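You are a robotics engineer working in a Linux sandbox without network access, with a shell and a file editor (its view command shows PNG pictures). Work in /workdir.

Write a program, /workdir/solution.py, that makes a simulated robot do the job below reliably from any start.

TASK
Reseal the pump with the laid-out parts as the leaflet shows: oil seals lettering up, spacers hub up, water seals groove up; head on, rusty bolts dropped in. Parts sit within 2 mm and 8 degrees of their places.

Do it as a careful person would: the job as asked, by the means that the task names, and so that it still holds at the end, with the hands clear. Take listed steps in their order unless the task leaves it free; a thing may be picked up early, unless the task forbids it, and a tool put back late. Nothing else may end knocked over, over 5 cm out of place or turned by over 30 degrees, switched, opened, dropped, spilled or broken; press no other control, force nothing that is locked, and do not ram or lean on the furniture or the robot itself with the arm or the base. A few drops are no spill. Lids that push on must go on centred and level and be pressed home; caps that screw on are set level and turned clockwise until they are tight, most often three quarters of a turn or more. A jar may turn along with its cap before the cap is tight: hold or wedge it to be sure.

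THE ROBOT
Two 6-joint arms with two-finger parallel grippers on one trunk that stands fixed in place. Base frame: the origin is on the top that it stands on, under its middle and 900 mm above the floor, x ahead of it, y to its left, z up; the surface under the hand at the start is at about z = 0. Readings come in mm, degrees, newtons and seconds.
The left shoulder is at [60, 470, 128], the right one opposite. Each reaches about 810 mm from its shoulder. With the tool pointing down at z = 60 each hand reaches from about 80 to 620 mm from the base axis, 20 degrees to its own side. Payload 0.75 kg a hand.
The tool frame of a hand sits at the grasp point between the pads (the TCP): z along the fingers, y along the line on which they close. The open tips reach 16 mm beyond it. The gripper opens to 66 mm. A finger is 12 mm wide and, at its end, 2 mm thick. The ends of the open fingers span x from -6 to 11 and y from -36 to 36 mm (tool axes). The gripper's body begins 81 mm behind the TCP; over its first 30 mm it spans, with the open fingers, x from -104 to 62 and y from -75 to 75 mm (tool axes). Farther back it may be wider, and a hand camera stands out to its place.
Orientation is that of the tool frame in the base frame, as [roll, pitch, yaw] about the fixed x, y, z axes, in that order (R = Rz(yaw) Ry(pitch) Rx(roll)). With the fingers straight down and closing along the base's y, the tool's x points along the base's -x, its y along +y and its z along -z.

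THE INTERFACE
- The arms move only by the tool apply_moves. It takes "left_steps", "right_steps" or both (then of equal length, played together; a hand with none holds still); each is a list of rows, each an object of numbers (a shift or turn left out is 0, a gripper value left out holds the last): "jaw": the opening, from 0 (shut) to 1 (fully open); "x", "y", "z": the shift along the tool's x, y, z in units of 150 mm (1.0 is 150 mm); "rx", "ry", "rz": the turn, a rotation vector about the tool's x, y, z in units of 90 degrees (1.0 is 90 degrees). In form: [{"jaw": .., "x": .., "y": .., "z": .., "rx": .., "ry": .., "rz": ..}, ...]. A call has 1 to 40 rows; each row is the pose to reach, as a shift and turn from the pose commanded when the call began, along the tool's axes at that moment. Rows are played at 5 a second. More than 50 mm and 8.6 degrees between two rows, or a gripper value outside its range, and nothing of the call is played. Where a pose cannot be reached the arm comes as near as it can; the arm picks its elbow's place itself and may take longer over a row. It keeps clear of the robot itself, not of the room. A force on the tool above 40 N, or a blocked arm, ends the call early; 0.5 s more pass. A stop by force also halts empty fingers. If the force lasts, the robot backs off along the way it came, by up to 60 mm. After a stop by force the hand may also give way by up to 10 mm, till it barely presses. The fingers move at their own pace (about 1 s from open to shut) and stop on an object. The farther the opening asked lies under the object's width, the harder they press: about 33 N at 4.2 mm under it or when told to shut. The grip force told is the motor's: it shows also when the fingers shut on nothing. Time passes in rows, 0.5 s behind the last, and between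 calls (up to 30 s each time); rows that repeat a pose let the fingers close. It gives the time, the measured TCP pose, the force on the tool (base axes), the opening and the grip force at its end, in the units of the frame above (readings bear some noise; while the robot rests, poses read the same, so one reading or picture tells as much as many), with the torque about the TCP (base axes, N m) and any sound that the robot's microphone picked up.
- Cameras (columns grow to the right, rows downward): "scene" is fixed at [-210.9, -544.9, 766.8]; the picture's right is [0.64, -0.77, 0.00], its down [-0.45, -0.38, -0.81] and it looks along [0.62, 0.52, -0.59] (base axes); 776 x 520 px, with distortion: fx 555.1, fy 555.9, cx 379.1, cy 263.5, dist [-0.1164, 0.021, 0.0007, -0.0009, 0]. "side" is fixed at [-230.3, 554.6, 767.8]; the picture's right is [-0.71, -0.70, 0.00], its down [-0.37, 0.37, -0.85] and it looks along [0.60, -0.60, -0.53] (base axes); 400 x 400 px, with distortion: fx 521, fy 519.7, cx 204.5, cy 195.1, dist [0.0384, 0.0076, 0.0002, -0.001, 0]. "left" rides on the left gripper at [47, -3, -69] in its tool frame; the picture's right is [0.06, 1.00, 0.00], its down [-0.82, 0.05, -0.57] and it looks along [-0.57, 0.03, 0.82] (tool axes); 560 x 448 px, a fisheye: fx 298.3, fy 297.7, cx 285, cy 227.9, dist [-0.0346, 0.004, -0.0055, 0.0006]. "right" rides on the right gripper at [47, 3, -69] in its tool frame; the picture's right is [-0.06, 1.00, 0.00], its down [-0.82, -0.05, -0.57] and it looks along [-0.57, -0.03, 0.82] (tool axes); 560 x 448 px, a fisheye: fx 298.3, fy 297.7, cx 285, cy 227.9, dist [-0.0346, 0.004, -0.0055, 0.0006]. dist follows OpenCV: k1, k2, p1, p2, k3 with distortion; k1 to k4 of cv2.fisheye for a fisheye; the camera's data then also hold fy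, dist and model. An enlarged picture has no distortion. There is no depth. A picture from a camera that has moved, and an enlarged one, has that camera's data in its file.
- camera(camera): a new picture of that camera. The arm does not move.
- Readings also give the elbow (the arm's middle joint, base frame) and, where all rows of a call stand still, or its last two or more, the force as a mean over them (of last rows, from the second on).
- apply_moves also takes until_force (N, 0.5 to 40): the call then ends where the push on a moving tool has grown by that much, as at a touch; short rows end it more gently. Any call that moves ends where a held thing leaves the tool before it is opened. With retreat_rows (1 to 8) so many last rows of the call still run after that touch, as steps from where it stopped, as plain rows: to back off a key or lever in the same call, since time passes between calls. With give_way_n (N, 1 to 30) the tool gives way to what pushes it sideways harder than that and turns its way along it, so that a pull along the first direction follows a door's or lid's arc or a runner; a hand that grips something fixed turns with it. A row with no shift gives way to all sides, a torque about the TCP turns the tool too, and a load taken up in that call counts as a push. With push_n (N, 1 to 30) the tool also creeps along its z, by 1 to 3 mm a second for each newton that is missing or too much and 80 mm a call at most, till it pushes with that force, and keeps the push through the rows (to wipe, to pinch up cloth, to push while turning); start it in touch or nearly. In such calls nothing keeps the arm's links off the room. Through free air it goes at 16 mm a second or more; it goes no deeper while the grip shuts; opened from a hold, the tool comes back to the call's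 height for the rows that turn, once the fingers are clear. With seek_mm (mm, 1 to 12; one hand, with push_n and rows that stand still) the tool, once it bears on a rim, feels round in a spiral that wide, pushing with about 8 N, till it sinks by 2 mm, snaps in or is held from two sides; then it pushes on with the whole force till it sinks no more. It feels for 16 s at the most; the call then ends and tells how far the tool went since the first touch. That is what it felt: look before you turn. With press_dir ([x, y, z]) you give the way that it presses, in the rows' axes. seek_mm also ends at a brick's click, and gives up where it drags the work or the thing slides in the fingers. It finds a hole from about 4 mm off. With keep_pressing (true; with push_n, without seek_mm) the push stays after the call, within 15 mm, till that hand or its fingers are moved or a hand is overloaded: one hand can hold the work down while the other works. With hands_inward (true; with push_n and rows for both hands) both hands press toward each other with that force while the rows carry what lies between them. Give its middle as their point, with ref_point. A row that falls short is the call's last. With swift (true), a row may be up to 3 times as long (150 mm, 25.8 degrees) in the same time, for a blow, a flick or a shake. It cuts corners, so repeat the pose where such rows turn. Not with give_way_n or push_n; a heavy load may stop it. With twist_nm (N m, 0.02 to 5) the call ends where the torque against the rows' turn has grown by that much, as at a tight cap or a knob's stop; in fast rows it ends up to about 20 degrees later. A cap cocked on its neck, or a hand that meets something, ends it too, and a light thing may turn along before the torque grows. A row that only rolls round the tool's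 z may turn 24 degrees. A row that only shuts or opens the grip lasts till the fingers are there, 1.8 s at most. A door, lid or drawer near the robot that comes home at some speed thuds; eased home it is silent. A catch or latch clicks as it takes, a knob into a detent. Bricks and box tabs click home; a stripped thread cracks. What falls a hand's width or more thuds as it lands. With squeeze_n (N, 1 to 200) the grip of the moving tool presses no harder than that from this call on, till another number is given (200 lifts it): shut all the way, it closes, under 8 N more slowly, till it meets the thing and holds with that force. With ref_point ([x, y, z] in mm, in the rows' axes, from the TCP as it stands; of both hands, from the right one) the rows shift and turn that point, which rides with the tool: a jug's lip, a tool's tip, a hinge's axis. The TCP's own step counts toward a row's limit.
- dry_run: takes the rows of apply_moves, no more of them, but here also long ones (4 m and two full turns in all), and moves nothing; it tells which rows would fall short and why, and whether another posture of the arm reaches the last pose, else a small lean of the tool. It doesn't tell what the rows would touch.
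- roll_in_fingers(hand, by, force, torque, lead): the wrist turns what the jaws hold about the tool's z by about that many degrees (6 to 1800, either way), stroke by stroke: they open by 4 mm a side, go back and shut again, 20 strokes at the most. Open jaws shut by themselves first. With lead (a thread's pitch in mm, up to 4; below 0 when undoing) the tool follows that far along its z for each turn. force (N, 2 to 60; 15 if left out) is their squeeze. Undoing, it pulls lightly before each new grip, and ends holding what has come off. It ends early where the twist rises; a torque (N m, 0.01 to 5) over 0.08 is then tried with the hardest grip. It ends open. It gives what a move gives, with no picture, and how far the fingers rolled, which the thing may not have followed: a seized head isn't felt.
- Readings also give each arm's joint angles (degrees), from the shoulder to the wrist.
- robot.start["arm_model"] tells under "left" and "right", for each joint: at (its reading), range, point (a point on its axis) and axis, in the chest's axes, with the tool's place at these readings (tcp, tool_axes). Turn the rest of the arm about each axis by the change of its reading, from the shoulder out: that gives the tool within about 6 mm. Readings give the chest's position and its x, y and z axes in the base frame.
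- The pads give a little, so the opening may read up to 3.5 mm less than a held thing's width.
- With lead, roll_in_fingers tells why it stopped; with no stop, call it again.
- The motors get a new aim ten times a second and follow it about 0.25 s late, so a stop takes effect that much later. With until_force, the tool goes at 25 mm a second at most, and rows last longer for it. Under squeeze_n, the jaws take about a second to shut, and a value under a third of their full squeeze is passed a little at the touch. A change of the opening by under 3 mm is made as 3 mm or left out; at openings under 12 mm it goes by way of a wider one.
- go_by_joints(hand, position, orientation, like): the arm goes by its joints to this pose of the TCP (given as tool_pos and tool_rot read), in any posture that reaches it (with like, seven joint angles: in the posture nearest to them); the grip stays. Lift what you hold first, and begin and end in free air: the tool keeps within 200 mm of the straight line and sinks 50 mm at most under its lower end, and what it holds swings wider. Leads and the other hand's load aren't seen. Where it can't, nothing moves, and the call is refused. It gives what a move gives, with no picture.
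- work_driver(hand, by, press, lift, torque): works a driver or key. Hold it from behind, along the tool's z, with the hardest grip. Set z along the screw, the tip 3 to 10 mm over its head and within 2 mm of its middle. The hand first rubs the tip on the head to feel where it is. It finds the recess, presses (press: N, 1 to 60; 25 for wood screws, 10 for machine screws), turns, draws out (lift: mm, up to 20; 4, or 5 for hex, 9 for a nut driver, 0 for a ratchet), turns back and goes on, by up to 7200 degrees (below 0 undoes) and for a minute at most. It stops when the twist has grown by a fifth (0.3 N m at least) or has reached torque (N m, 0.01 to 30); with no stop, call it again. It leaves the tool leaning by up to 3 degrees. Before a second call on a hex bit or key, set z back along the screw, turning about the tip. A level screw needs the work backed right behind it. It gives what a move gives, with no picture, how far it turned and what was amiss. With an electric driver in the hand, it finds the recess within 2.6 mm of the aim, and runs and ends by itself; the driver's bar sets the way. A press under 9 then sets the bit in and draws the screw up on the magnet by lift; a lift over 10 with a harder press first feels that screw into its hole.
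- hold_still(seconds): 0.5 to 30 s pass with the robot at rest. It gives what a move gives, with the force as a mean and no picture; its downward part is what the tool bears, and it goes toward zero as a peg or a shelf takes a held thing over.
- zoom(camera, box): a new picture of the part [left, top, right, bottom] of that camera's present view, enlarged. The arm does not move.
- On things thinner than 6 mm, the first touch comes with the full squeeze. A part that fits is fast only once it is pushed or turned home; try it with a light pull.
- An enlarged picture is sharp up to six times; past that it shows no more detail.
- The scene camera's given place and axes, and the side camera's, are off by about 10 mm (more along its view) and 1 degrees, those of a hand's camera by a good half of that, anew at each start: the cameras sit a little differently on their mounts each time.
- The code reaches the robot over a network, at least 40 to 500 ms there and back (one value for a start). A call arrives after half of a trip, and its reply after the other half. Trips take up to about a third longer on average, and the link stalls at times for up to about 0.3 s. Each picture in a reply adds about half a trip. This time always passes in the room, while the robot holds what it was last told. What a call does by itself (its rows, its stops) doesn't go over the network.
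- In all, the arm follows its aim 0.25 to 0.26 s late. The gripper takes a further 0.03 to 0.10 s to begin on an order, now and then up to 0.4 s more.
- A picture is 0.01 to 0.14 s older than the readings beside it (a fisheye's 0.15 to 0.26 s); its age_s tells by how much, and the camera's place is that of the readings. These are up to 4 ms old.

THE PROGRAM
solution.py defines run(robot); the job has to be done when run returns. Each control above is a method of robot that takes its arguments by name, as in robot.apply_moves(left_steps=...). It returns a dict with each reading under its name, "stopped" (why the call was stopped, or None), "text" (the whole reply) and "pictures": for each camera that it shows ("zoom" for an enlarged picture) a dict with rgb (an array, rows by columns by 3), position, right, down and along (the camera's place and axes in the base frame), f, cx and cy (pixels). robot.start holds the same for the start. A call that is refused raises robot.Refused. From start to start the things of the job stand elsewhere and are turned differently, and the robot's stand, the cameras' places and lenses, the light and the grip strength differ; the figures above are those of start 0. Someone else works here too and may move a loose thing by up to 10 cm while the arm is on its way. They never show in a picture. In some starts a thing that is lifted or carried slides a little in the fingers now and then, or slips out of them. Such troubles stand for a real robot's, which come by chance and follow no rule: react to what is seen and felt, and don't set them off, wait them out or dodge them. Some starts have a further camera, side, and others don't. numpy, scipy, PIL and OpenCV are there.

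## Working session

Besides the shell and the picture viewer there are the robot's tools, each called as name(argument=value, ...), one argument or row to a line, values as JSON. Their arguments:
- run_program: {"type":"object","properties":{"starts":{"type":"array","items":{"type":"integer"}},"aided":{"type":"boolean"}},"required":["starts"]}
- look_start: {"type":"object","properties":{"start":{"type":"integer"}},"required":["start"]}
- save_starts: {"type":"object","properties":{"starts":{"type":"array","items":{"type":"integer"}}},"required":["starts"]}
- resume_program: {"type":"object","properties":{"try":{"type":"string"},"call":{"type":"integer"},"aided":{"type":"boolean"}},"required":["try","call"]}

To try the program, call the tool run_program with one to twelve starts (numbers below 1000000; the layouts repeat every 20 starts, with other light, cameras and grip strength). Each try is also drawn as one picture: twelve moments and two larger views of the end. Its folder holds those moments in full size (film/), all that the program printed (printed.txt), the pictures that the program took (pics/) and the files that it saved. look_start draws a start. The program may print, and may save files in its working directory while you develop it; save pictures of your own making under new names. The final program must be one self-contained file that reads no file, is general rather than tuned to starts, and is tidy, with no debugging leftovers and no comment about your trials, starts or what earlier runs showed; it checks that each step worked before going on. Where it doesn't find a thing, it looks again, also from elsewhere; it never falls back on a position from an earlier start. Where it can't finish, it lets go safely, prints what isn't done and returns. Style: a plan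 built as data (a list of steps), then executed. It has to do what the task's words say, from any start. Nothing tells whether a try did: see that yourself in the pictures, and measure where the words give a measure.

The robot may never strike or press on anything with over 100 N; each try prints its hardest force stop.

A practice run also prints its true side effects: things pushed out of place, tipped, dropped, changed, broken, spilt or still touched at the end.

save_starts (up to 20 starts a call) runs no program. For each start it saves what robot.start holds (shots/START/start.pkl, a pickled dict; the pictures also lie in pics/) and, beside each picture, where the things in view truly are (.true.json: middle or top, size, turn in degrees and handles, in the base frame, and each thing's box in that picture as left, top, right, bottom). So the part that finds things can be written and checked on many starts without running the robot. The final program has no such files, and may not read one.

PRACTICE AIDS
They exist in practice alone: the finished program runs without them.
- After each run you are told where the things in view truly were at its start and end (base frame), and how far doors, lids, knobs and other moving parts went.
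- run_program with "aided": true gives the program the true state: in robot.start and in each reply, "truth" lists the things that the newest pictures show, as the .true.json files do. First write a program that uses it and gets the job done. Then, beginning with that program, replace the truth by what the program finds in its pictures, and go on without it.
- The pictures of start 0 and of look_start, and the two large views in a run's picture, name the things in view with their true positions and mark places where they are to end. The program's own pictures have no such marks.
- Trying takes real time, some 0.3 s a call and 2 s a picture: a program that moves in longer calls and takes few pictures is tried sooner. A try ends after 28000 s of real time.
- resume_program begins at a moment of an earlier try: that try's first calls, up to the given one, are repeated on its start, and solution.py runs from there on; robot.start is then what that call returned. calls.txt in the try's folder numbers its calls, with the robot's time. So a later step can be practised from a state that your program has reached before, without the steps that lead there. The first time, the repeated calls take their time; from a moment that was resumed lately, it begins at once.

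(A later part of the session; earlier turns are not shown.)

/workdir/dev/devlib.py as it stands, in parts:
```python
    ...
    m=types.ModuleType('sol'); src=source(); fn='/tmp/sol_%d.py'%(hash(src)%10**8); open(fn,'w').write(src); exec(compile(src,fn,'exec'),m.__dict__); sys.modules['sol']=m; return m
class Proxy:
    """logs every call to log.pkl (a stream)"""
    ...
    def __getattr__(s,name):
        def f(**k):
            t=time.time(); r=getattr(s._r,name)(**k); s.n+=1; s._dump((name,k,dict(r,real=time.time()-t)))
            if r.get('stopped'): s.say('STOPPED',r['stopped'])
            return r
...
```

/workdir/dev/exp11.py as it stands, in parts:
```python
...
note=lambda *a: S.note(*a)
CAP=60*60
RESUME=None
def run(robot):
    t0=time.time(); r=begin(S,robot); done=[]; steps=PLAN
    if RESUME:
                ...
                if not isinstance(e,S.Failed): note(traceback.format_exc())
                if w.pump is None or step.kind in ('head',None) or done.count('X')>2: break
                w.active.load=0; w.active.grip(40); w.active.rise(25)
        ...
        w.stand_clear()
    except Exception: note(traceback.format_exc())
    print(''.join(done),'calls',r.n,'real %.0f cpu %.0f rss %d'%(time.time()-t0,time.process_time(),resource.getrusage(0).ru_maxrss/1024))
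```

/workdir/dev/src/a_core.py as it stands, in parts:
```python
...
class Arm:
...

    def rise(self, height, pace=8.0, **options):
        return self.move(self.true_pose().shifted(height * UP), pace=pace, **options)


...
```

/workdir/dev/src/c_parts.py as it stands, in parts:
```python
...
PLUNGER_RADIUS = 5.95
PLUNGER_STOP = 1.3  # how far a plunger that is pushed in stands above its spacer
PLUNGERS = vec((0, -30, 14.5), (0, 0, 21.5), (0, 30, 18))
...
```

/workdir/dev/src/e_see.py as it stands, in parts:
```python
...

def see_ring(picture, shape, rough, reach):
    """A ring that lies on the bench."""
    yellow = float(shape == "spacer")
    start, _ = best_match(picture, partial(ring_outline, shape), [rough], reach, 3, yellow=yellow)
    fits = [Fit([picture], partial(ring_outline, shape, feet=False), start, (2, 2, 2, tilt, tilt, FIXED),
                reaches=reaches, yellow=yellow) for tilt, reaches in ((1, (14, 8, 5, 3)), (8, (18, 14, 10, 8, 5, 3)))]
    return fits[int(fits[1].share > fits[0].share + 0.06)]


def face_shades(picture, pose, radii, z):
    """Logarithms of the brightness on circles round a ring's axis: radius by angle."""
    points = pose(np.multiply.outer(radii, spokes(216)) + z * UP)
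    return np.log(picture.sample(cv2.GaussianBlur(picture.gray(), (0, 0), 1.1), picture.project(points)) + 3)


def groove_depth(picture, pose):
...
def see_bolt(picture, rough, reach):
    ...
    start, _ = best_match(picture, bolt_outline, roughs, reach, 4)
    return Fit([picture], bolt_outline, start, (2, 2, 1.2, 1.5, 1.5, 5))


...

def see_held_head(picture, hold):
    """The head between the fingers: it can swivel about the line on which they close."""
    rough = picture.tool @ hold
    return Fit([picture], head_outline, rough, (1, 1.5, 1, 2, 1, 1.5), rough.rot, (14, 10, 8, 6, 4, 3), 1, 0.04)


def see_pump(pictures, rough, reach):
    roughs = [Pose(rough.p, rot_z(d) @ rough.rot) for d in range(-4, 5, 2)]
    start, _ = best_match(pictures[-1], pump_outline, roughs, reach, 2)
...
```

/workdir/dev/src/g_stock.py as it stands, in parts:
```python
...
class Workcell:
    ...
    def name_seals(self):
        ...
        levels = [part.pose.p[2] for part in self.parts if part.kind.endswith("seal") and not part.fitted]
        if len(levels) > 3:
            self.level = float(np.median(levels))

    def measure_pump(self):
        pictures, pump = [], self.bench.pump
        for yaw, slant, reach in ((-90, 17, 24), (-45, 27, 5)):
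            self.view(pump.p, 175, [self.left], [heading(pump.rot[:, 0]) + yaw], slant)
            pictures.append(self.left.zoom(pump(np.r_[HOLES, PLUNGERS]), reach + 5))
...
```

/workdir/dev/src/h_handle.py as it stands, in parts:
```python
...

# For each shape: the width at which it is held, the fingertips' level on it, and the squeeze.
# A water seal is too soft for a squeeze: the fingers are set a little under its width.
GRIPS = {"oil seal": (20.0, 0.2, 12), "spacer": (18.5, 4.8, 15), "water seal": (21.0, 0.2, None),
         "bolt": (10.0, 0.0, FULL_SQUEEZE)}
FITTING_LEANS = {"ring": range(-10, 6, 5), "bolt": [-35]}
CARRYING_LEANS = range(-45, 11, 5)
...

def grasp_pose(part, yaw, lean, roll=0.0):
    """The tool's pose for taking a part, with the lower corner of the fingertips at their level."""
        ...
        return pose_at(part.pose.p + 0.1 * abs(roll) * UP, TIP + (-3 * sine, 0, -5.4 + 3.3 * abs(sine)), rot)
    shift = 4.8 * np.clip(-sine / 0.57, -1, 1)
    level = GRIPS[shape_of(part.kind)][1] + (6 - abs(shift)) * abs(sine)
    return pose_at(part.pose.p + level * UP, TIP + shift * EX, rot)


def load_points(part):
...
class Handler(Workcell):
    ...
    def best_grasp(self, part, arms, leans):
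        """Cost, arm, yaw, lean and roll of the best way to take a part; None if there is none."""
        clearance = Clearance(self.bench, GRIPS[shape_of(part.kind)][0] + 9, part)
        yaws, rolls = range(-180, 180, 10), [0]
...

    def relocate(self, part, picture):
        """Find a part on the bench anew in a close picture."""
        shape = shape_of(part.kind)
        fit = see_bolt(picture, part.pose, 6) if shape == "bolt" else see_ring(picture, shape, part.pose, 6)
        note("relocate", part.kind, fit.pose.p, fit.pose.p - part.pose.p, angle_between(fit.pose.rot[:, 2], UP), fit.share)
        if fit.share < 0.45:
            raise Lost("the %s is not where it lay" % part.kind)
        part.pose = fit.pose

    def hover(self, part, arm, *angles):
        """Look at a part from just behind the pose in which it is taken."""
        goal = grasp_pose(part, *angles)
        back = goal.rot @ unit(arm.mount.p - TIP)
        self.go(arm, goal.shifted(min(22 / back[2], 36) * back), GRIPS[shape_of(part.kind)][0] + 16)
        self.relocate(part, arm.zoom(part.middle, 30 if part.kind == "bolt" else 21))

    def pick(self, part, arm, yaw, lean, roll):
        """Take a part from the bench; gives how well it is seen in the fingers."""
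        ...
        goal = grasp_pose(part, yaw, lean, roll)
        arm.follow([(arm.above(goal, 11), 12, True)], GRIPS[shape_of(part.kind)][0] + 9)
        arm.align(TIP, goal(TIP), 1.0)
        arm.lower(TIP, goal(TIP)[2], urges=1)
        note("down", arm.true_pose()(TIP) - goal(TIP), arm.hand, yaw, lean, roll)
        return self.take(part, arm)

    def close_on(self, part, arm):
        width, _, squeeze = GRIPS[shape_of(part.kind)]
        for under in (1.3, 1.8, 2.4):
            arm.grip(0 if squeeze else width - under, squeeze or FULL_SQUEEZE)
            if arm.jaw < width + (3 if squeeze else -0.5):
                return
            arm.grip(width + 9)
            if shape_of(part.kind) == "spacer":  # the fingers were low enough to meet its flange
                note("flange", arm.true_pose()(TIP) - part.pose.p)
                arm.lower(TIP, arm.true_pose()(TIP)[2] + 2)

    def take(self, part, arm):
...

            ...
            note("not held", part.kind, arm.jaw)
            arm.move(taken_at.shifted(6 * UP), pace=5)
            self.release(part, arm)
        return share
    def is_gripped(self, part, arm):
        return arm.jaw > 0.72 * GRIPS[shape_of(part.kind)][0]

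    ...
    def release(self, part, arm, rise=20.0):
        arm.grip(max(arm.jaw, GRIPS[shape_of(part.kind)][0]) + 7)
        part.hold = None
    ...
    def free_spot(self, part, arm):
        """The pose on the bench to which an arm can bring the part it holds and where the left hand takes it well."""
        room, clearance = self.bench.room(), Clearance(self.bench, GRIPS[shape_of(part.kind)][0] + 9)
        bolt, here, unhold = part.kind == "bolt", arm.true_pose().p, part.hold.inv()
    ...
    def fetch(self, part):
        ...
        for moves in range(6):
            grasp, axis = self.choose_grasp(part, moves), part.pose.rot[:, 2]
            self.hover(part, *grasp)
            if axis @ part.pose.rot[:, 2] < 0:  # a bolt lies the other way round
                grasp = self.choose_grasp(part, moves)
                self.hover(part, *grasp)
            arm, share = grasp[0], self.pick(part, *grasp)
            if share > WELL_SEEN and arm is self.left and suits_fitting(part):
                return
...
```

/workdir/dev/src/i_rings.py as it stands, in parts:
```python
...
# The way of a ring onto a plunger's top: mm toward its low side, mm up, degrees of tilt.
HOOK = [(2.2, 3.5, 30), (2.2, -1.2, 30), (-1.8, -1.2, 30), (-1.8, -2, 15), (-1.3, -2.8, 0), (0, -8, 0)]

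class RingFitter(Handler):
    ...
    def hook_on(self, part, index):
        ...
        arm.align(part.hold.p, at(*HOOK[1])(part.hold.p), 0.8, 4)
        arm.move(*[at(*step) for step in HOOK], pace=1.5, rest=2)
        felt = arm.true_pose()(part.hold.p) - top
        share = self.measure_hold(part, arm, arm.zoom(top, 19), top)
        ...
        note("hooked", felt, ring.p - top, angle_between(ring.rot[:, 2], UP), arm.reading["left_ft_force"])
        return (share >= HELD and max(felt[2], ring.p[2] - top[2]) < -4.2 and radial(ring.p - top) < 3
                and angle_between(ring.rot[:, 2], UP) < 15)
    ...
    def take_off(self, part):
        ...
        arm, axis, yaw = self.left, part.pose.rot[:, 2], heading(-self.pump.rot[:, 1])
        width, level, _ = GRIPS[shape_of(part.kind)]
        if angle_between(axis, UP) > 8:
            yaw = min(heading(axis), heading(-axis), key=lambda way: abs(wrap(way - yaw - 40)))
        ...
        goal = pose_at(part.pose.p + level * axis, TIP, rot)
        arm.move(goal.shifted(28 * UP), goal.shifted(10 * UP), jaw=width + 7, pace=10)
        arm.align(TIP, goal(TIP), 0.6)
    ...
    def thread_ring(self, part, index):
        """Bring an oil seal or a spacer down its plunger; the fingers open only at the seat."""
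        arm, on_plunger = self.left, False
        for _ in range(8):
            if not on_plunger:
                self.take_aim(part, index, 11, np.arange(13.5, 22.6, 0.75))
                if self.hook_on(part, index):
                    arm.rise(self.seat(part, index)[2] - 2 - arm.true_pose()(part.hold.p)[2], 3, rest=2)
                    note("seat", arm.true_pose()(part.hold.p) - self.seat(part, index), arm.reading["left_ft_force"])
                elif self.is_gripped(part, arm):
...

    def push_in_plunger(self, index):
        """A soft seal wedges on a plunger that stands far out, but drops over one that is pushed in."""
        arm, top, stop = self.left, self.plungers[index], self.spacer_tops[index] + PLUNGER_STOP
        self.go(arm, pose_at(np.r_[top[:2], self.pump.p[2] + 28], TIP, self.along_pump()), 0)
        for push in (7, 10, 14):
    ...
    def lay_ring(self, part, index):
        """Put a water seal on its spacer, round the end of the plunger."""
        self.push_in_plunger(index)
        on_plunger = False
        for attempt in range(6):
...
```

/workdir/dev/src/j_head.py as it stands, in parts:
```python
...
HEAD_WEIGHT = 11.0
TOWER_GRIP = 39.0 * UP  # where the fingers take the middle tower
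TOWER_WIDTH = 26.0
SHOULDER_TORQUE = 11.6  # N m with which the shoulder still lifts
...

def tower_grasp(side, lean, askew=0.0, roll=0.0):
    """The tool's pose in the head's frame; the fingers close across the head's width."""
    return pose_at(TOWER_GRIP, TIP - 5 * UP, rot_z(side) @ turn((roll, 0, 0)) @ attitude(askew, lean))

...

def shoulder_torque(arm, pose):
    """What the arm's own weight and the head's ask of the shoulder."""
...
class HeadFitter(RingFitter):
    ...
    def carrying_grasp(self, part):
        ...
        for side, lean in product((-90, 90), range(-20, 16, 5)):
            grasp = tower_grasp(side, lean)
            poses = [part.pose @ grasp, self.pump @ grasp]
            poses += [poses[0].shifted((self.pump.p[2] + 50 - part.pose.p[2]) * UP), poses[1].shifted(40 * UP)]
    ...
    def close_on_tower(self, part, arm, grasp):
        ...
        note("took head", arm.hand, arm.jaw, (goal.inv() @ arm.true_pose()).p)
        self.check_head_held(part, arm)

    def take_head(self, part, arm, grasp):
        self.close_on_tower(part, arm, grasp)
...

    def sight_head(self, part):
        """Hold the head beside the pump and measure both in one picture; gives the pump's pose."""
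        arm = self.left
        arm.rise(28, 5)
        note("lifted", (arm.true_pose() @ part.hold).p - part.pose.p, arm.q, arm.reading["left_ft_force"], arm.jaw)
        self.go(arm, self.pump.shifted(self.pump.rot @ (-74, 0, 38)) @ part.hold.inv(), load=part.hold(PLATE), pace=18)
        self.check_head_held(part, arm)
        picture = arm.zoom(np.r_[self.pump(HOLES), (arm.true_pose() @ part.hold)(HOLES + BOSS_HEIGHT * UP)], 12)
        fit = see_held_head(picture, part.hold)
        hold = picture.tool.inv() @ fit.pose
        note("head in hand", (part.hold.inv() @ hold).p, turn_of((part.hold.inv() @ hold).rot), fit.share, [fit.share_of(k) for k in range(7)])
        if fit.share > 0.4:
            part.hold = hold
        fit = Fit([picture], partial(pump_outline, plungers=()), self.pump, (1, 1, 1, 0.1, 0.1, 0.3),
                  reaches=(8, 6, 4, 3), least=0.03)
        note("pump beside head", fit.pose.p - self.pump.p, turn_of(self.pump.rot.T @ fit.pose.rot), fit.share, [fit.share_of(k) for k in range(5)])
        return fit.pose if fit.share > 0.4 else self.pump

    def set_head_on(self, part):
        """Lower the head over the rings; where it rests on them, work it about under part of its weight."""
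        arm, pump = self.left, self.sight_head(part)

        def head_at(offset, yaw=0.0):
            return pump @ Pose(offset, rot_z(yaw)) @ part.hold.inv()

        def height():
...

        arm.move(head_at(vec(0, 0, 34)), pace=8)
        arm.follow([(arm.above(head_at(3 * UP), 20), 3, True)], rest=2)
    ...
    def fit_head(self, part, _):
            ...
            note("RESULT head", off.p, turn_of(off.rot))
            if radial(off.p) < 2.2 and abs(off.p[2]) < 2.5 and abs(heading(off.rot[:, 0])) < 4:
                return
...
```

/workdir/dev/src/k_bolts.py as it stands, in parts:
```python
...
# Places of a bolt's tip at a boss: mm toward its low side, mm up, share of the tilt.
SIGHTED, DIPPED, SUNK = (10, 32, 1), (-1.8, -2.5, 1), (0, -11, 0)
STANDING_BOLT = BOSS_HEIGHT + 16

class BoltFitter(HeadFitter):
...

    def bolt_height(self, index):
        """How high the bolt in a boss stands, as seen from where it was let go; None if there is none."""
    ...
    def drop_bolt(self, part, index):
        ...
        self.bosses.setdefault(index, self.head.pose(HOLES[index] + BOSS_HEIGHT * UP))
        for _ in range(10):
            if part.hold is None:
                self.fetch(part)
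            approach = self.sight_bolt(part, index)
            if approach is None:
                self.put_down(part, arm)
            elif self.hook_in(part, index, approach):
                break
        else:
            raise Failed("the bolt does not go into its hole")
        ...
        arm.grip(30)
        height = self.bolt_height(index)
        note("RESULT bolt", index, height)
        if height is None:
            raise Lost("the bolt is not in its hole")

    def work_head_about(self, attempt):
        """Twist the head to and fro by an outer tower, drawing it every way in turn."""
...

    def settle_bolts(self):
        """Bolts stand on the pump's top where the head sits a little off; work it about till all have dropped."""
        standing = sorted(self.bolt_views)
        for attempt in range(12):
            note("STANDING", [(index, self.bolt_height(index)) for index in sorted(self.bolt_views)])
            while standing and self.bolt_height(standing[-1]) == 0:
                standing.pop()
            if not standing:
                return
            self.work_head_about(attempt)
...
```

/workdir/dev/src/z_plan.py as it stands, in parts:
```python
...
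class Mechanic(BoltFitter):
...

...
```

```bash
cd /workdir; cat > /tmp/e.py <<'E'
import sys; sys.path.insert(0,'/workdir/dev')
from sub import *
# --- seeing
redef('e_see','see_ring','''
def see_ring(picture, shape, rough, reach):
    """A ring that lies on the bench, level or with one side propped on something."""
    def fitted(start, tilt, reaches):
        return Fit([picture], partial(outline, feet=False), start, (2, 2, 2, tilt, tilt, FIXED), LEVEL, reaches, yellow)

    outline, yellow = partial(ring_outline, shape), float(shape == "spacer")
    start, _ = best_match(picture, outline, [Pose(rough.p, LEVEL)], reach, 3, yellow=yellow)
    level, tilted = fitted(start, 1, (14, 8, 5, 3)), [fitted(start, 8, (18, 14, 10, 8, 5, 3))]
    if max(level.share, tilted[0].share) < 0.72:
        propped = [Pose(rough.p + 0.15 * tilt * UP, turn(np.cross(UP, low) * tilt))
                   for tilt in (9, 18) for low in spokes(10)]
        tilted.append(fitted(best_match(picture, outline, propped, reach, 3, yellow=yellow)[0], 6, (14, 10, 8, 5, 3)))
    return max([level] + tilted, key=lambda fit: fit.share + 0.06 * (fit is level))
''')
sub('e_see','''    return Fit([picture], bolt_outline, start, (2, 2, 1.2, 1.5, 1.5, 5))
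''','''    start = Fit([picture], bolt_outline, start, (2, 2, 1.5, 1, 1, 5)).pose
    return Fit([picture], bolt_outline, start, (2, 2, 1.2, 1.2, 1.2, 5), reaches=(6, 4, 3))
''')
redef('e_see','see_held_head','''
def see_held_head(picture, hold):
    """The head between the fingers: it can slide down and swivel about the line on which they close."""
    rough = picture.tool @ hold
    fits = [Fit([picture], head_outline, rough.shifted(-slid * UP), (1, 1.5, 2, 2, 1, 1.5), rough.rot,
                (14, 10, 8, 6, 4, 3), 1, 0.04) for slid in (0, 4, 8, 12)]
    return max(fits, key=lambda fit: fit.share)
''')
# --- stock
sub('g_stock','''        if len(levels) > 3:
            self.level = float(np.median(levels))
''','''        if len(levels) > 3:
            change = float(np.median(levels)) - self.level
            self.level += change
            for part in self.parts:
                if not part.fitted and not part.kind.endswith("seal"):
                    part.pose = part.pose.shifted(change * UP)
''')
# --- handling
sub('h_handle','''# For each shape: the width at which it is held, the fingertips' level on it, and the squeeze.
# A water seal is too soft for a squeeze: the fingers are set a little under its width.
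GRIPS = {"oil seal": (20.0, 0.2, 12), "spacer": (18.5, 4.8, 15), "water seal": (21.0, 0.2, None),
         "bolt": (10.0, 0.0, FULL_SQUEEZE)}
''','''# A spacer is taken by its hub, the fingertips resting on its flange. A water seal is too soft for a
# squeeze: the fingers are set a little under its width.
Grip = namedtuple("Grip", "width opening level squeeze")
GRIPS = {"oil seal": Grip(20.0, 29, 0.2, 12), "spacer": Grip(18.5, 23, 2.9, 15),
         "water seal": Grip(21.0, 30, 0.2, None), "bolt": Grip(10.0, 19, 0.0, FULL_SQUEEZE)}
''')
sub('h_handle','''def grasp_pose(part, yaw, lean, roll=0.0):''','''def grip_of(part):
    return GRIPS[shape_of(part.kind)]


def grasp_pose(part, yaw, lean, roll=0.0):''')
sub('h_handle','''    shift = 4.8 * np.clip(-sine / 0.57, -1, 1)
    level = GRIPS[shape_of(part.kind)][1] + (6 - abs(shift)) * abs(sine)
    return pose_at(part.pose.p + level * UP, TIP + shift * EX, rot)
''','''    shift = 4.8 * np.clip(-sine / 0.57, -1, 1)
    level = grip_of(part).level + (6 - abs(shift)) * abs(sine)
    axis = part.pose.rot[:, 2] if angle_between(part.pose.rot[:, 2], UP) > 7 else UP
    return pose_at(part.pose.p + level * axis, TIP + shift * EX, swing(UP, axis) @ rot)
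''')
sub('h_handle','Clearance(self.bench, GRIPS[shape_of(part.kind)][0] + 9, part)','Clearance(self.bench, grip_of(part).width + 9, part)')
sub('h_handle','Clearance(self.bench, GRIPS[shape_of(part.kind)][0] + 9)','Clearance(self.bench, grip_of(part).width + 9)')
redef('h_handle','relocate','''
    def relocate(self, part, arm):
        """Find a part on the bench anew in a close picture; gives how far it lay from where it was expected."""
        shape, expected = shape_of(part.kind), part.middle
        for reach in (6, 22):
            picture = arm.zoom(expected, reach + (24 if shape == "bolt" else 15))
            fit = see_bolt(picture, part.pose, reach) if shape == "bolt" else see_ring(picture, shape, part.pose, reach)
            note("relocate", part.kind, fit.pose.p, fit.pose.p - part.pose.p, angle_between(fit.pose.rot[:, 2], UP), fit.share)
            if fit.share > (0.45 if reach == 6 else 0.55):
                part.pose = fit.pose
                return radial(part.middle - expected)
        raise Lost("the %s is not where it lay" % part.kind)
''')
redef('h_handle','hover','''
    def hover(self, part, arm, *angles):
        """Look at a part from just behind the pose in which it is taken; gives whether it lay as expected."""
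        goal, axis = grasp_pose(part, *angles), part.pose.rot[:, 2]
        back = goal.rot @ unit(arm.mount.p - TIP)
        self.go(arm, goal.shifted(min(22 / back[2], 36) * back), grip_of(part).width + 16)
        return self.relocate(part, arm) < 8 and axis @ part.pose.rot[:, 2] > 0
''')
sub('h_handle','arm.follow([(arm.above(goal, 11), 12, True)], GRIPS[shape_of(part.kind)][0] + 9)','arm.follow([(arm.above(goal, 11), 12, True)], grip_of(part).opening)')
sub('h_handle','''        arm.align(TIP, goal(TIP), 1.0)
        arm.lower(TIP, goal(TIP)[2], urges=1)
        note("down"''','''        arm.align(TIP, goal(TIP), 0.8)
        arm.lower(TIP, goal(TIP)[2], urges=1)
        note("down"''')
redef('h_handle','close_on','''
    def close_on(self, part, arm):
        width, opening, _, squeeze = grip_of(part)
        if squeeze:
            return arm.grip(0, squeeze)
        for under in (1.3, 1.8, 2.4):
            arm.grip(width - under)
            if arm.jaw < width - 0.5:
                return
            arm.grip(opening)
''')
sub('h_handle','''            arm.move(taken_at.shifted(6 * UP), pace=5)
            self.release(part, arm)''','''            if arm.jaw > 0.5:
                arm.move(taken_at.shifted(4 * UP), pace=5)
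            self.release(part, arm)''')
sub('h_handle','0.72 * GRIPS[shape_of(part.kind)][0]','0.72 * grip_of(part).width')
sub('h_handle','max(arm.jaw, GRIPS[shape_of(part.kind)][0]) + 7','max(arm.jaw, grip_of(part).width) + 7')
sub('h_handle','''            grasp, axis = self.choose_grasp(part, moves), part.pose.rot[:, 2]
            self.hover(part, *grasp)
            if axis @ part.pose.rot[:, 2] < 0:  # a bolt lies the other way round
                grasp = self.choose_grasp(part, moves)
''','''            grasp = self.choose_grasp(part, moves)
            if not self.hover(part, *grasp):
                grasp = self.choose_grasp(part, moves)
''')
# --- rings
sub('c_parts','PLUNGER_STOP = 1.3  # how far a plunger that is pushed in stands above its spacer','PLUNGER_STOP = 14.0  # how far a plunger that is pushed in stands out of the pump')
sub('i_rings','''HOOK = [(2.2, 3.5, 30), (2.2, -1.2, 30), (-1.8, -1.2, 30), (-1.8, -2, 15), (-1.3, -2.8, 0), (0, -8, 0)]''',
 '''HOOK = [(2.2, 3.5, 30), (2.2, -1.2, 30), (-1.8, -1.2, 30), (-1.8, -2, 15), (-1.3, -2.8, 0)]''')
sub('i_rings','''        arm.move(*[at(*step) for step in HOOK], pace=1.5, rest=2)
''','''        stop = self.pump.p[2] + PLUNGER_STOP - top[2]
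        arm.move(*[at(*step) for step in HOOK], at(0, stop - 8, 0), pace=1.5, rest=2)
''')
sub('i_rings','max(felt[2], ring.p[2] - top[2]) < -4.2 and','max(felt[2], ring.p[2] - top[2]) < stop - 4.2 and')
sub('i_rings','''        width, level, _ = GRIPS[shape_of(part.kind)]
''','''        width, opening, level, _ = grip_of(part)
''')
sub('i_rings','jaw=width + 7, pace=10','jaw=min(opening, width + 7), pace=10')
sub('i_rings','''        arm, on_plunger = self.left, False
        for _ in range(8):
            if not on_plunger:
                self.take_aim(part, index, 11, np.arange(13.5, 22.6, 0.75))
''','''        arm, on_plunger = self.left, False
        if part.kind == "oil seal":
            self.push_in_plunger(index, self.pump.p[2] + PLUNGER_STOP)
        for attempt in range(8):
            if not on_plunger:
                self.take_aim(part, index, 11, np.arange(13.5, 22.6 if attempt else 15.1, 0.75))
''')
sub('i_rings','''    def push_in_plunger(self, index):
        """A soft seal wedges on a plunger that stands far out, but drops over one that is pushed in."""
        arm, top, stop = self.left, self.plungers[index], self.spacer_tops[index] + PLUNGER_STOP
''','''    def push_in_plunger(self, index, stop):
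        """A plunger that stands far out gives way under a hard ring and wedges a soft one."""
        arm, top = self.left, self.plungers[index]
''')
sub('i_rings','''        self.push_in_plunger(index)
''','''        self.push_in_plunger(index, self.spacer_tops[index] + PLUNGER_STOP - SEATS["spacer"] - SPACER_HEIGHT)
''')
# --- head
sub('j_head','''TOWER_GRIP = 39.0 * UP  # where the fingers take the middle tower
''','''TOWER_GRIP, DEEP_GRIP = 39.0, 32.5  # the levels at which the fingers take a tower
''')
sub('j_head','''def tower_grasp(side, lean, askew=0.0, roll=0.0):''','''def tower_grasp(side, lean, askew=0.0, roll=0.0, level=TOWER_GRIP):''')
sub('j_head','pose_at(TOWER_GRIP, TIP - 5 * UP','pose_at(level * UP, TIP - 5 * UP')
sub('j_head','''            grasp = tower_grasp(side, lean)
''','''            grasp = tower_grasp(side, lean, level=DEEP_GRIP)
''')
sub('j_head','''        self.check_head_held(part, arm)

    def take_head''','''        if not holds_tower(arm):
            self.let_go_of_head(part, arm)
            raise Lost("the head is not in the fingers")

    def take_head''')
sub('j_head','''def shoulder_torque(''','''def holds_tower(arm):
    return -3 < arm.jaw - TOWER_WIDTH < 5


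def shoulder_torque(''')
redef('j_head','check_head_held','''
    def set_head_back(self, part, arm):
        """Set the head down where it was taken, if it is still in the fingers."""
        if arm.jaw > 10:
            there = part.pose @ part.hold.inv()
            if radial(there.p - arm.true_pose().p) > 15:
                self.go(arm, there.shifted(45 * UP), load=part.hold(PLATE - 20 * UP), pace=18)
            arm.move(there.shifted(4 * UP), pace=3, rest=2)
        pose = part.pose
        self.let_go_of_head(part, arm)
        part.pose = pose
''')
redef('j_head','sight_head','''
    def sight_head(self, part):
        """Hold the head beside the pump and measure both in one picture; gives the pump's pose, or None if it slipped."""
        arm = self.left
        arm.rise(32, 4)
        note("lifted", (arm.true_pose() @ part.hold).p - part.pose.p, arm.q, arm.reading["left_ft_force"], arm.jaw)
        if holds_tower(arm):
            beside = self.pump.shifted(self.pump.rot @ (-74, 0, 42))
            self.go(arm, beside @ part.hold.inv(), load=part.hold(PLATE - 8 * UP), pace=18)
        if not holds_tower(arm):
            return None
        picture = arm.zoom(np.r_[self.pump(HOLES), (arm.true_pose() @ part.hold)(HOLES + BOSS_HEIGHT * UP)], 12)
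        fit = see_held_head(picture, part.hold)
        hold = picture.tool.inv() @ fit.pose
        note("head in hand", (part.hold.inv() @ hold).p, turn_of((part.hold.inv() @ hold).rot), fit.share, [fit.share_of(k) for k in range(7)])
        if fit.share > 0.4:
            part.hold = hold
        fit = Fit([picture], partial(pump_outline, plungers=()), self.pump, (1, 1, 1, 0.1, 0.1, 0.3),
                  reaches=(8, 6, 4, 3), least=0.03)
        note("pump beside head", fit.pose.p - self.pump.p, turn_of(self.pump.rot.T @ fit.pose.rot), fit.share, [fit.share_of(k) for k in range(5)])
        return fit.pose if fit.share > 0.4 else self.pump
''')
sub('j_head','''        arm, pump = self.left, self.sight_head(part)

''','''        arm, pump = self.left, self.sight_head(part)
        if pump is None:
            return self.set_head_back(part, arm)

''')
sub('j_head','arm.move(head_at(vec(0, 0, 34)), pace=8)','arm.move(head_at(36 * UP), pace=8)')
sub('j_head','abs(off.p[2]) < 2.5','abs(off.p[2]) < 2')
sub('z_plan','''                self.active.travel(part.pose @ part.hold.inv(), 170)
                self.let_go_of_head(part, self.active)
''','''                self.set_head_back(part, self.active)
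''')
# --- bolts
sub('a_core','''    def rise(self, height''','''    def drag(self, point, target, pace=1.5):
        """Draw a point of the tool to a target by shoulder and wrist alone, which keeps it bearing down."""
        return self.follow([(self.q + self.lacking(point, target)[0], pace, False)], rest=2)

    def rise(self, height''')
redef('k_bolts','hook_in','''
    def hook_in(self, part, index, approach, attempt):
        """Dip the low edge of a bolt's tip into a boss, draw it across and stand it up; gives whether it is in."""
        arm, boss, tip = self.left, self.bosses[index], part.hold(-BOLT_LENGTH * UP)
        aside, back, press = BOLT_TRIES[attempt % len(BOLT_TRIES)]
        at = partial(self.bolt_over, part, boss + aside * rot_z(approach[0])[:, 0], *approach)
        outward = unit((boss - arm.kin.shoulder) * [1, 1, 0])

        def beyond_and_up():
            offset = (arm.true_pose()(tip) - boss) @ rot_z(approach[0])
            note("tip", offset * [1, approach[1], 1])
            return approach[1] * offset[1], offset[2]

        note("try", attempt, aside, back, press)
        arm.move(at(3 - back, 12, 1), at(-back, 8, 1), at(-back, 5, 1), pace=5)
        arm.align(tip, at(-back, 0, 1)(tip) - 0.6 * outward, 0.7, 4)
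        arm.lower(tip, boss[2] - press, 1.5, rest=2)
        up = beyond_and_up()[1]
        for draw in (1, 2.5, 4.5, 7):
            arm.drag(tip, at(draw, min(up - 2, -press), 1)(tip))
            beyond, up = beyond_and_up()
            if beyond > -0.2:
                break
        arm.move(at(draw + 1, -5, 0.5), at(draw + 0.5, -7, 0), pace=1.5, rest=2)
        if beyond_and_up()[1] < -1.5:
            arm.move(at(*SUNK), pace=1.5, rest=2)
            if beyond_and_up()[1] < -6.5 and shank_in_boss(arm.zoom(boss, 16), boss):
                return True
        note("missed", arm.zoom(boss, 16).jaw)
        arm.move(at(0, 8, 0), at(3, 18, 0.5), pace=5)
        return False
''')
sub('k_bolts','''SIGHTED, DIPPED, SUNK = (10, 32, 1), (-1.8, -2.5, 1), (0, -11, 0)
''','''SIGHTED, DIPPED, SUNK = (10, 32, 1), (-1.8, -2.5, 1), (0, -12, 0)
# Where the tip is set down, try after try: mm aside, mm short of the hole's middle, mm pressed.
BOLT_TRIES = [(0, 1.8, 4.5), (0, 2.4, 5.5), (1.0, 1.8, 4.5), (-1.0, 1.8, 4.5)]
''')
redef('k_bolts','bolt_height','''
    def bolt_state(self, index):
        """Look at the bolt in a boss from where it was let go."""
        arm, boss, view = self.left, self.bosses[index], self.bolt_views[index]
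        if norm(arm.true_pose().p - view.p) > 8:
            self.go(arm, view, 30)
        return see_dropped_bolt(arm.zoom(boss + 12 * UP, 24), boss)
''')
sub('k_bolts','''        for _ in range(10):
            if part.hold is None:
                self.fetch(part)
            approach = self.sight_bolt(part, index)
            if approach is None:
                self.put_down(part, arm)
            elif self.hook_in(part, index, approach):
                break
''','''        for attempt in range(4 * len(BOLT_TRIES)):
            if part.hold is None:
                self.fetch(part)
            approach = self.sight_bolt(part, index)
            if approach and self.hook_in(part, index, approach, attempt):
                break
            if approach is None or (attempt + 1) % len(BOLT_TRIES) == 0:
                self.check_held(part, arm)
                self.put_down(part, arm)
''')
sub('k_bolts','''        height = self.bolt_height(index)
        note("RESULT bolt", index, height)
        if height is None:
''','''        state = self.bolt_state(index)
        note("RESULT bolt", index, state)
        if state == "empty":
''')
redef('k_bolts','work_head_about','''
    def work_head_about(self, end, attempt):
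        """Twist the head to and fro by an outer tower, drawing it every way in turn, each time a little harder."""
        arm, phase = self.left, np.linspace(0, 2 * math.pi, 81)[1:]
        self.close_on_tower(self.head, arm, tower_grasp(-90, -5).shifted(30 * end * EY))
        start, way = arm.true_pose(), phase / 2 + attempt
        out = rot_z(heading(start.p - arm.kin.shoulder)) * min(1 + 0.3 * attempt, 2.2)
        petals = np.sin(2.5 * phase)[:, None] * np.c_[4 * np.cos(way), 11 * np.sin(way), 0 * way]
        arm.move(*[pose_at(start(TIP) + out @ petal, TIP, rot_z(twist) @ start.rot)
                   for petal, twist in zip(petals, 2 * np.sin(10 * phase))], rest=2)
        arm.relax()
        self.head.hold = None
        arm.grip(38)
        arm.rise(30)
''')
redef('k_bolts','settle_bolts','''
    def settle_bolts(self):
        """Bolts stand on the pump's top where the head sits a little off; work it about till all have dropped."""
        standing = sorted(self.bolt_views)
        for attempt in range(16):
            note("STANDING", [(index, self.bolt_state(index)) for index in sorted(self.bolt_views)])
            while standing and self.bolt_state(standing[-1]) == "down":
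                standing.pop()
            if not standing:
                return
            end = np.sign(HOLES[standing[-1], 1])
            self.work_head_about(end if end and attempt % 3 < 2 else (-1) ** attempt, attempt)
        raise Failed("not all bolts drop into the pump")
''')
E
python /tmp/e.py && grep -n "GRIPS\[" dev/src/*.py; python -m pyflakes --version 2>/dev/null; cat dev/t_plan.py | head -50
```

```text
dev/src/h_handle.py:14:    return GRIPS[shape_of(part.kind)]
import sys; sys.path.insert(0,'/workdir/dev')
from t_hop import *
def name(w):
    for p in w.parts:
        if p.kind=='seal': p.kind='oil seal'
        if p.kind=='spacer': p.kind='clean spacer'
if __name__=='__main__':
  for k in (map(int,sys.argv[2:]) if sys.argv[2:] else range(20)):
    w=cell(k); name(w); t=time.time(); txt=''; T=truth(k)
    real=lambda p: any(S.norm(np.array(t['centre'][:2])-p.middle[:2])<8 for t in T if 'seal' in t['name'] or 'spacer' in t['name'])
    if sys.argv[1]=='rings':
        for p in w.parts:
            if p.kind!='head' and (p.kind=='bolt' or real(p)):
                w.parts[0].hold=1 if p.kind=='bolt' else None
                c=w.best_grasp(p,w.arms,CARRYING_LEANS)
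                if c is None or c[0]>12: txt+=' | %s %s %s'%(p.kind,p.middle[:2],c and '%.0f %s %d %d %d'%(c[0],c[1].hand,*c[2:]))
    else:
        for p in w.parts:
            if p.kind not in('head','bolt') and real(p): p.hold=1
        head=w.parts[0]
        for i in range(4):
            g=[]
            for back in (0,180):
                hp=Part('head',Pose(head.pose.p,rot_z(back)@head.pose.rot)); head.hold=1; g.append(w.carrying_grasp(hp)); head.hold=None
            if all(g): txt+=' carry'; break
            try: arm,grasp,rise,waist,twist=w.plan_hop(head)
            except Failed as e: txt+=' FAIL'; break
            q=arm.joints(head.pose@grasp); st=head.pose@grasp
            head.pose=swung(arm,st,0,waist,twist)@grasp.inv()
            txt+=' | %s q3 %.0f tilt %.0f rise %d waist %d twist %d -> (%d,%d) r %d'%(arm.hand[0],q[2],angle_between(grasp.rot[:,2],-UP),rise,waist,twist,*head.pose.p[:2],radial(head.pose.p-w.left.kin.shoulder))
    print(k,txt,'%.1fs'%(time.time()-t),flush=True)
```

```bash
cd /workdir; cat > /tmp/e.py <<'E'
import sys; sys.path.insert(0,'/workdir/dev')
from sub import *
redef('h_handle','relocate','''
    def relocate(self, part, picture):
        """Find a part on the bench anew in a close picture."""
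        shape = shape_of(part.kind)
        fit = see_bolt(picture, part.pose, 7) if shape == "bolt" else see_ring(picture, shape, part.pose, 7)
        note("relocate", part.kind, fit.pose.p, fit.pose.p - part.pose.p, angle_between(fit.pose.rot[:, 2], UP), fit.share)
        if fit.share < 0.45:
            raise Lost("the %s is not where it lay" % part.kind)
        part.pose = fit.pose
''')
redef('h_handle','hover','''
    def hover(self, part, arm, *angles):
        """Look at a part from just behind the pose in which it is taken."""
        goal = grasp_pose(part, *angles)
        back = goal.rot @ unit(arm.mount.p - TIP)
        self.go(arm, goal.shifted(min(22 / back[2], 36) * back), grip_of(part).width + 16)
        self.relocate(part, arm.zoom(part.middle, 30 if part.kind == "bolt" else 22))
''')
sub('h_handle','''            grasp = self.choose_grasp(part, moves)
            if not self.hover(part, *grasp):
''','''            grasp, axis = self.choose_grasp(part, moves), part.pose.rot[:, 2]
            self.hover(part, *grasp)
            if axis @ part.pose.rot[:, 2] < 0:  # a bolt lies the other way round
''')
E
python /tmp/e.py; cat > /tmp/tr.py <<'E'
import sys; sys.path.insert(0,'/workdir/dev')
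from b_view import *
ims=[]
for run,n in ((35,169),(39,165),(53,171),(56,219),(38,84),(32,608)):
    run='029_start%d'%run; L,arms,P=calibrated(S,run,n+1); p=P[-1]
    l=[l for l in open(f'/workdir/runs/{run}/out.txt') if l.startswith('[%d] relocate'%n)][0]; v=num(l); rough=np.array(v[1:4])-v[4:7]
    t=time.time()
    if 'bolt' in l:
        fit=S.see_bolt(p,S.lying_bolt(rough+[17,0,-0.9+2.5],177),7); o=S.bolt_outline(fit.pose,p)
    else:
        shape='spacer' if 'spacer' in l else 'oil seal'; fit=S.see_ring(p,shape,S.Pose(rough,S.LEVEL),7); o=S.ring_outline(shape,fit.pose,p)
    print(run,fit.pose.p,S.angle_between(fit.pose.rot[:,2],S.UP),fit.share,time.time()-t); ims.append(draw(p,o))
show(ims,'/tmp/m.png',3,0.7)
E
python /tmp/tr.py
```

```text
029_start35 [289.47 -79.81   0.5 ] 6.559129898550778 0.8478064798734584 0.4149320125579834
029_start39 [271.89 -53.48   3.68] 6.461747837671213 0.8724642117626829 0.40737342834472656
029_start53 [272.84   1.36   1.34] 5.8689349609526404 0.8343777005259437 0.08455419540405273
029_start56 [341.94 -68.57   3.26] 6.291346370696853 0.8478295675199613 0.07834696769714355
029_start38 [453.05  -1.35   1.08] 0.49668237462050757 0.5760171547946004 0.15944552421569824
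029_start32 [371.45 127.16   9.  ] 86.8736711686693 0.3344361744180987 0.08639788627624512
```

View /tmp/m.png

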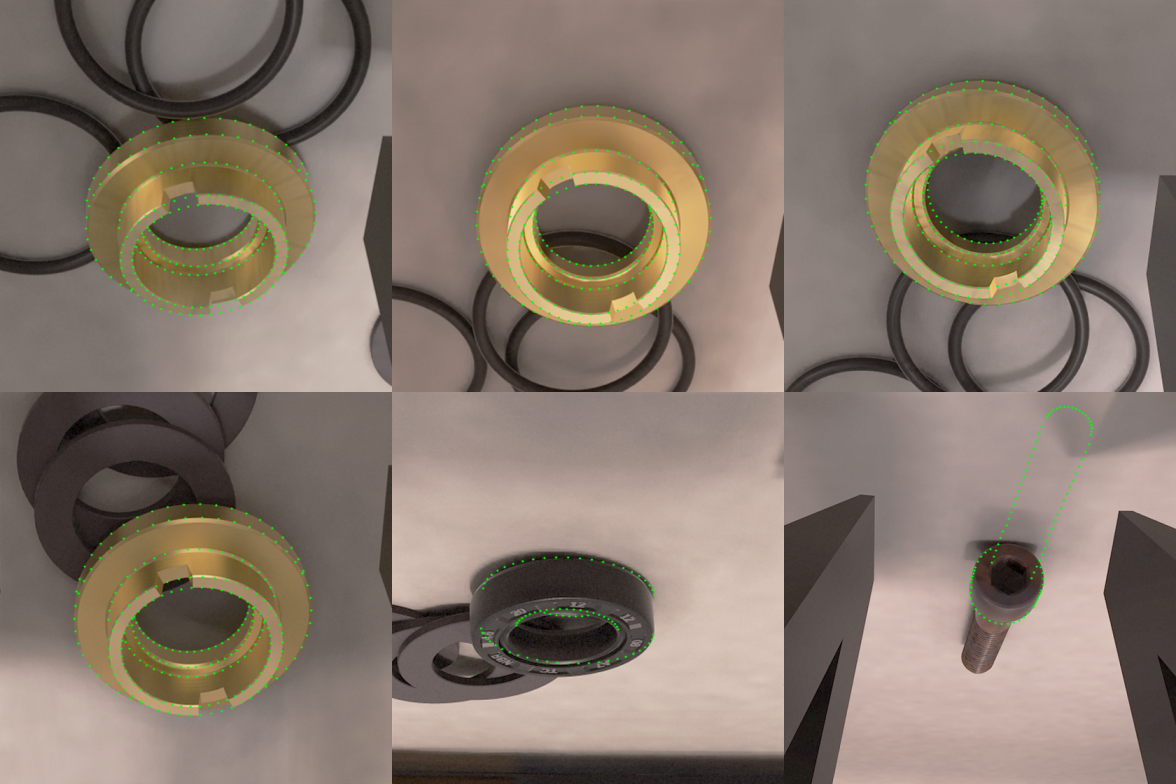

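```bash
cd /workdir; cat > /tmp/e.py <<'E'
import sys; sys.path.insert(0,'/workdir/dev')
from sub import *
sub('h_handle','''        arm.lower(TIP, goal(TIP)[2], urges=1)
        note("down", arm.true_pose()(TIP) - goal(TIP), arm.hand, yaw, lean, roll)
''','''        arm.lower(TIP, goal(TIP)[2] - 0.8 * (part.kind == "bolt"), urges=1)
        note("down", arm.true_pose()(TIP) - goal(TIP), arm.hand, yaw, lean, roll)
        if part.kind == "bolt":  # the fingertips on the bench tell its depth in the picture
            sight, higher = arm.true_pose()(arm.mount.p) - part.pose.p, arm.true_pose()(TIP)[2] - goal(TIP)[2]
            part.pose = part.pose.shifted(sight / sight[2] * np.clip(0.8 * higher - 0.2, -1, 2.5))
''')
E
python /tmp/e.py; python - <<'E'
s=open('/workdir/dev/devlib.py').read()
s=s.replace("        def f(**k):\n            t=time.time();","        def f(**k):\n            if time.time()>s.__dict__.get('deadline',1e99): raise TimeUp()\n            t=time.time();").replace("class Proxy:","class TimeUp(BaseException): pass\nclass Proxy:")
open('/workdir/dev/devlib.py','w').write(s)
s=open('/workdir/dev/exp11.py').read()
s=s.replace("CAP=60*60","CAP=58*60").replace("done=[]; steps=PLAN","done=[]; steps=PLAN; r.deadline=t0+CAP").replace("    except Exception: note(traceback","    except TimeUp: note('TIME CAP'); done.append('T')\n    except Exception: note(traceback")
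s=s.replace("if w.pump is None or step.kind in ('head',None) or done.count('X')>2: break","if w.pump is None or step.kind in ('head',None) or done.count('X')>1: break")
open('/workdir/dev/exp11.py','w').write(s)
E
cp dev/exp11.py solution.py; rm -rf /tmp/src_030; cp -r dev/src /tmp/src_030; python dev/t_plan.py rings 0 5 | cut -c1-200; python - <<'E'
import sys,ast,builtins; sys.path.insert(0,'/workdir/dev')
from devlib import *
src=source(); t=ast.parse(src); S=load()
names={n.id for n in ast.walk(t) if isinstance(n,ast.Name) and isinstance(n.ctx,ast.Load)}
stored={n.id for n in ast.walk(t) if isinstance(n,ast.Name) and isinstance(n.ctx,ast.Store)}|{a.arg for a in ast.walk(t) if isinstance(a,ast.arg)}|{f.name for f in ast.walk(t) if isinstance(f,(ast.FunctionDef,ast.ExceptHandler))}
print('undefined',names-stored-set(dir(S))-set(dir(builtins)))
attrs={n.attr for n in ast.walk(t) if isinstance(n,ast.Attribute) and isinstance(n.value,ast.Name) and n.value.id in('self','arm')}
defs={f.name for f in ast.walk(t) if isinstance(f,ast.FunctionDef)}|{n.attr for n in ast.walk(t) if isinstance(n,ast.Attribute) and isinstance(n.ctx,ast.Store)}
print('attrs',attrs-defs)
used=names|{n.attr for n in ast.walk(t) if isinstance(n,ast.Attribute)}
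print('unused',{f.name for f in ast.walk(t) if isinstance(f,ast.FunctionDef)}-used,{k for k in dir(S) if k.isupper()}-used)
E
```

```text
0  1.0s
5  1.1s
undefined set()
attrs {'JOINTS'}
unused {'__call__', '__init__', 'run', '__matmul__'} {'WAIST'}
```

```bash
cd /workdir; ls; ls runs | tail -5; cat solution.py | head -80; wc -l dev/src/*
```

```text
dev
mont.py
pics
runs
shots
solution.py
start0
029_start37
029_start38
029_start39
029_start53
029_start56
import sys; sys.path.insert(0,'/workdir/dev')
from devlib import *
import resource, traceback
S=load()
from sol import *
note=lambda *a: S.note(*a)
CAP=58*60
RESUME=None
def run(robot):
    t0=time.time(); r=begin(S,robot); done=[]; steps=PLAN; r.deadline=t0+CAP
    if RESUME:
        w=restore(S,r,*RESUME[:2]); steps=PLAN[RESUME[2]:]
        for k in ('spacer_tops','bosses','bolt_views'): w.__dict__.setdefault(k,{})
    else: w=S.Mechanic(r)
    open('src.py','w').write(source())
    try:
        for n,step in enumerate(steps):
            if time.time()-t0>CAP: note('TIME CAP'); break
            note('=== STEP',step.name,'t %.0f real %.0f cpu %.0f'%(w.left.reading['time'],time.time()-t0,time.process_time()))
            try: w.perform(step); done.append('.')
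            except Exception as e:
                note('FAILED',repr(e)); done.append('X')
                if not isinstance(e,S.Failed): note(traceback.format_exc())
                if w.pump is None or step.kind in ('head',None) or done.count('X')>1: break
                w.active.load=0; w.active.grip(40); w.active.rise(25)
                for p in w.parts: p.hold=None
            if n==0: savecal(w.arms,'cal.pkl')
            if PLAN.index(step) in (8,9,14): checkpoint(w,r,{8:'w',9:'h',14:'b'}[PLAN.index(step)])
        w.stand_clear()
    except TimeUp: note('TIME CAP'); done.append('T')
    except Exception: note(traceback.format_exc())
    print(''.join(done),'calls',r.n,'real %.0f cpu %.0f rss %d'%(time.time()-t0,time.process_time(),resource.getrusage(0).ru_maxrss/1024))
   667 dev/src/a_core.py
   183 dev/src/b_edges.py
   158 dev/src/c_parts.py
   123 dev/src/d_map.py
   210 dev/src/e_see.py
   112 dev/src/f_bench.py
   186 dev/src/g_stock.py
   201 dev/src/h_handle.py
   176 dev/src/i_rings.py
   251 dev/src/j_head.py
   149 dev/src/k_bolts.py
    64 dev/src/z_plan.py
  2480 total
```

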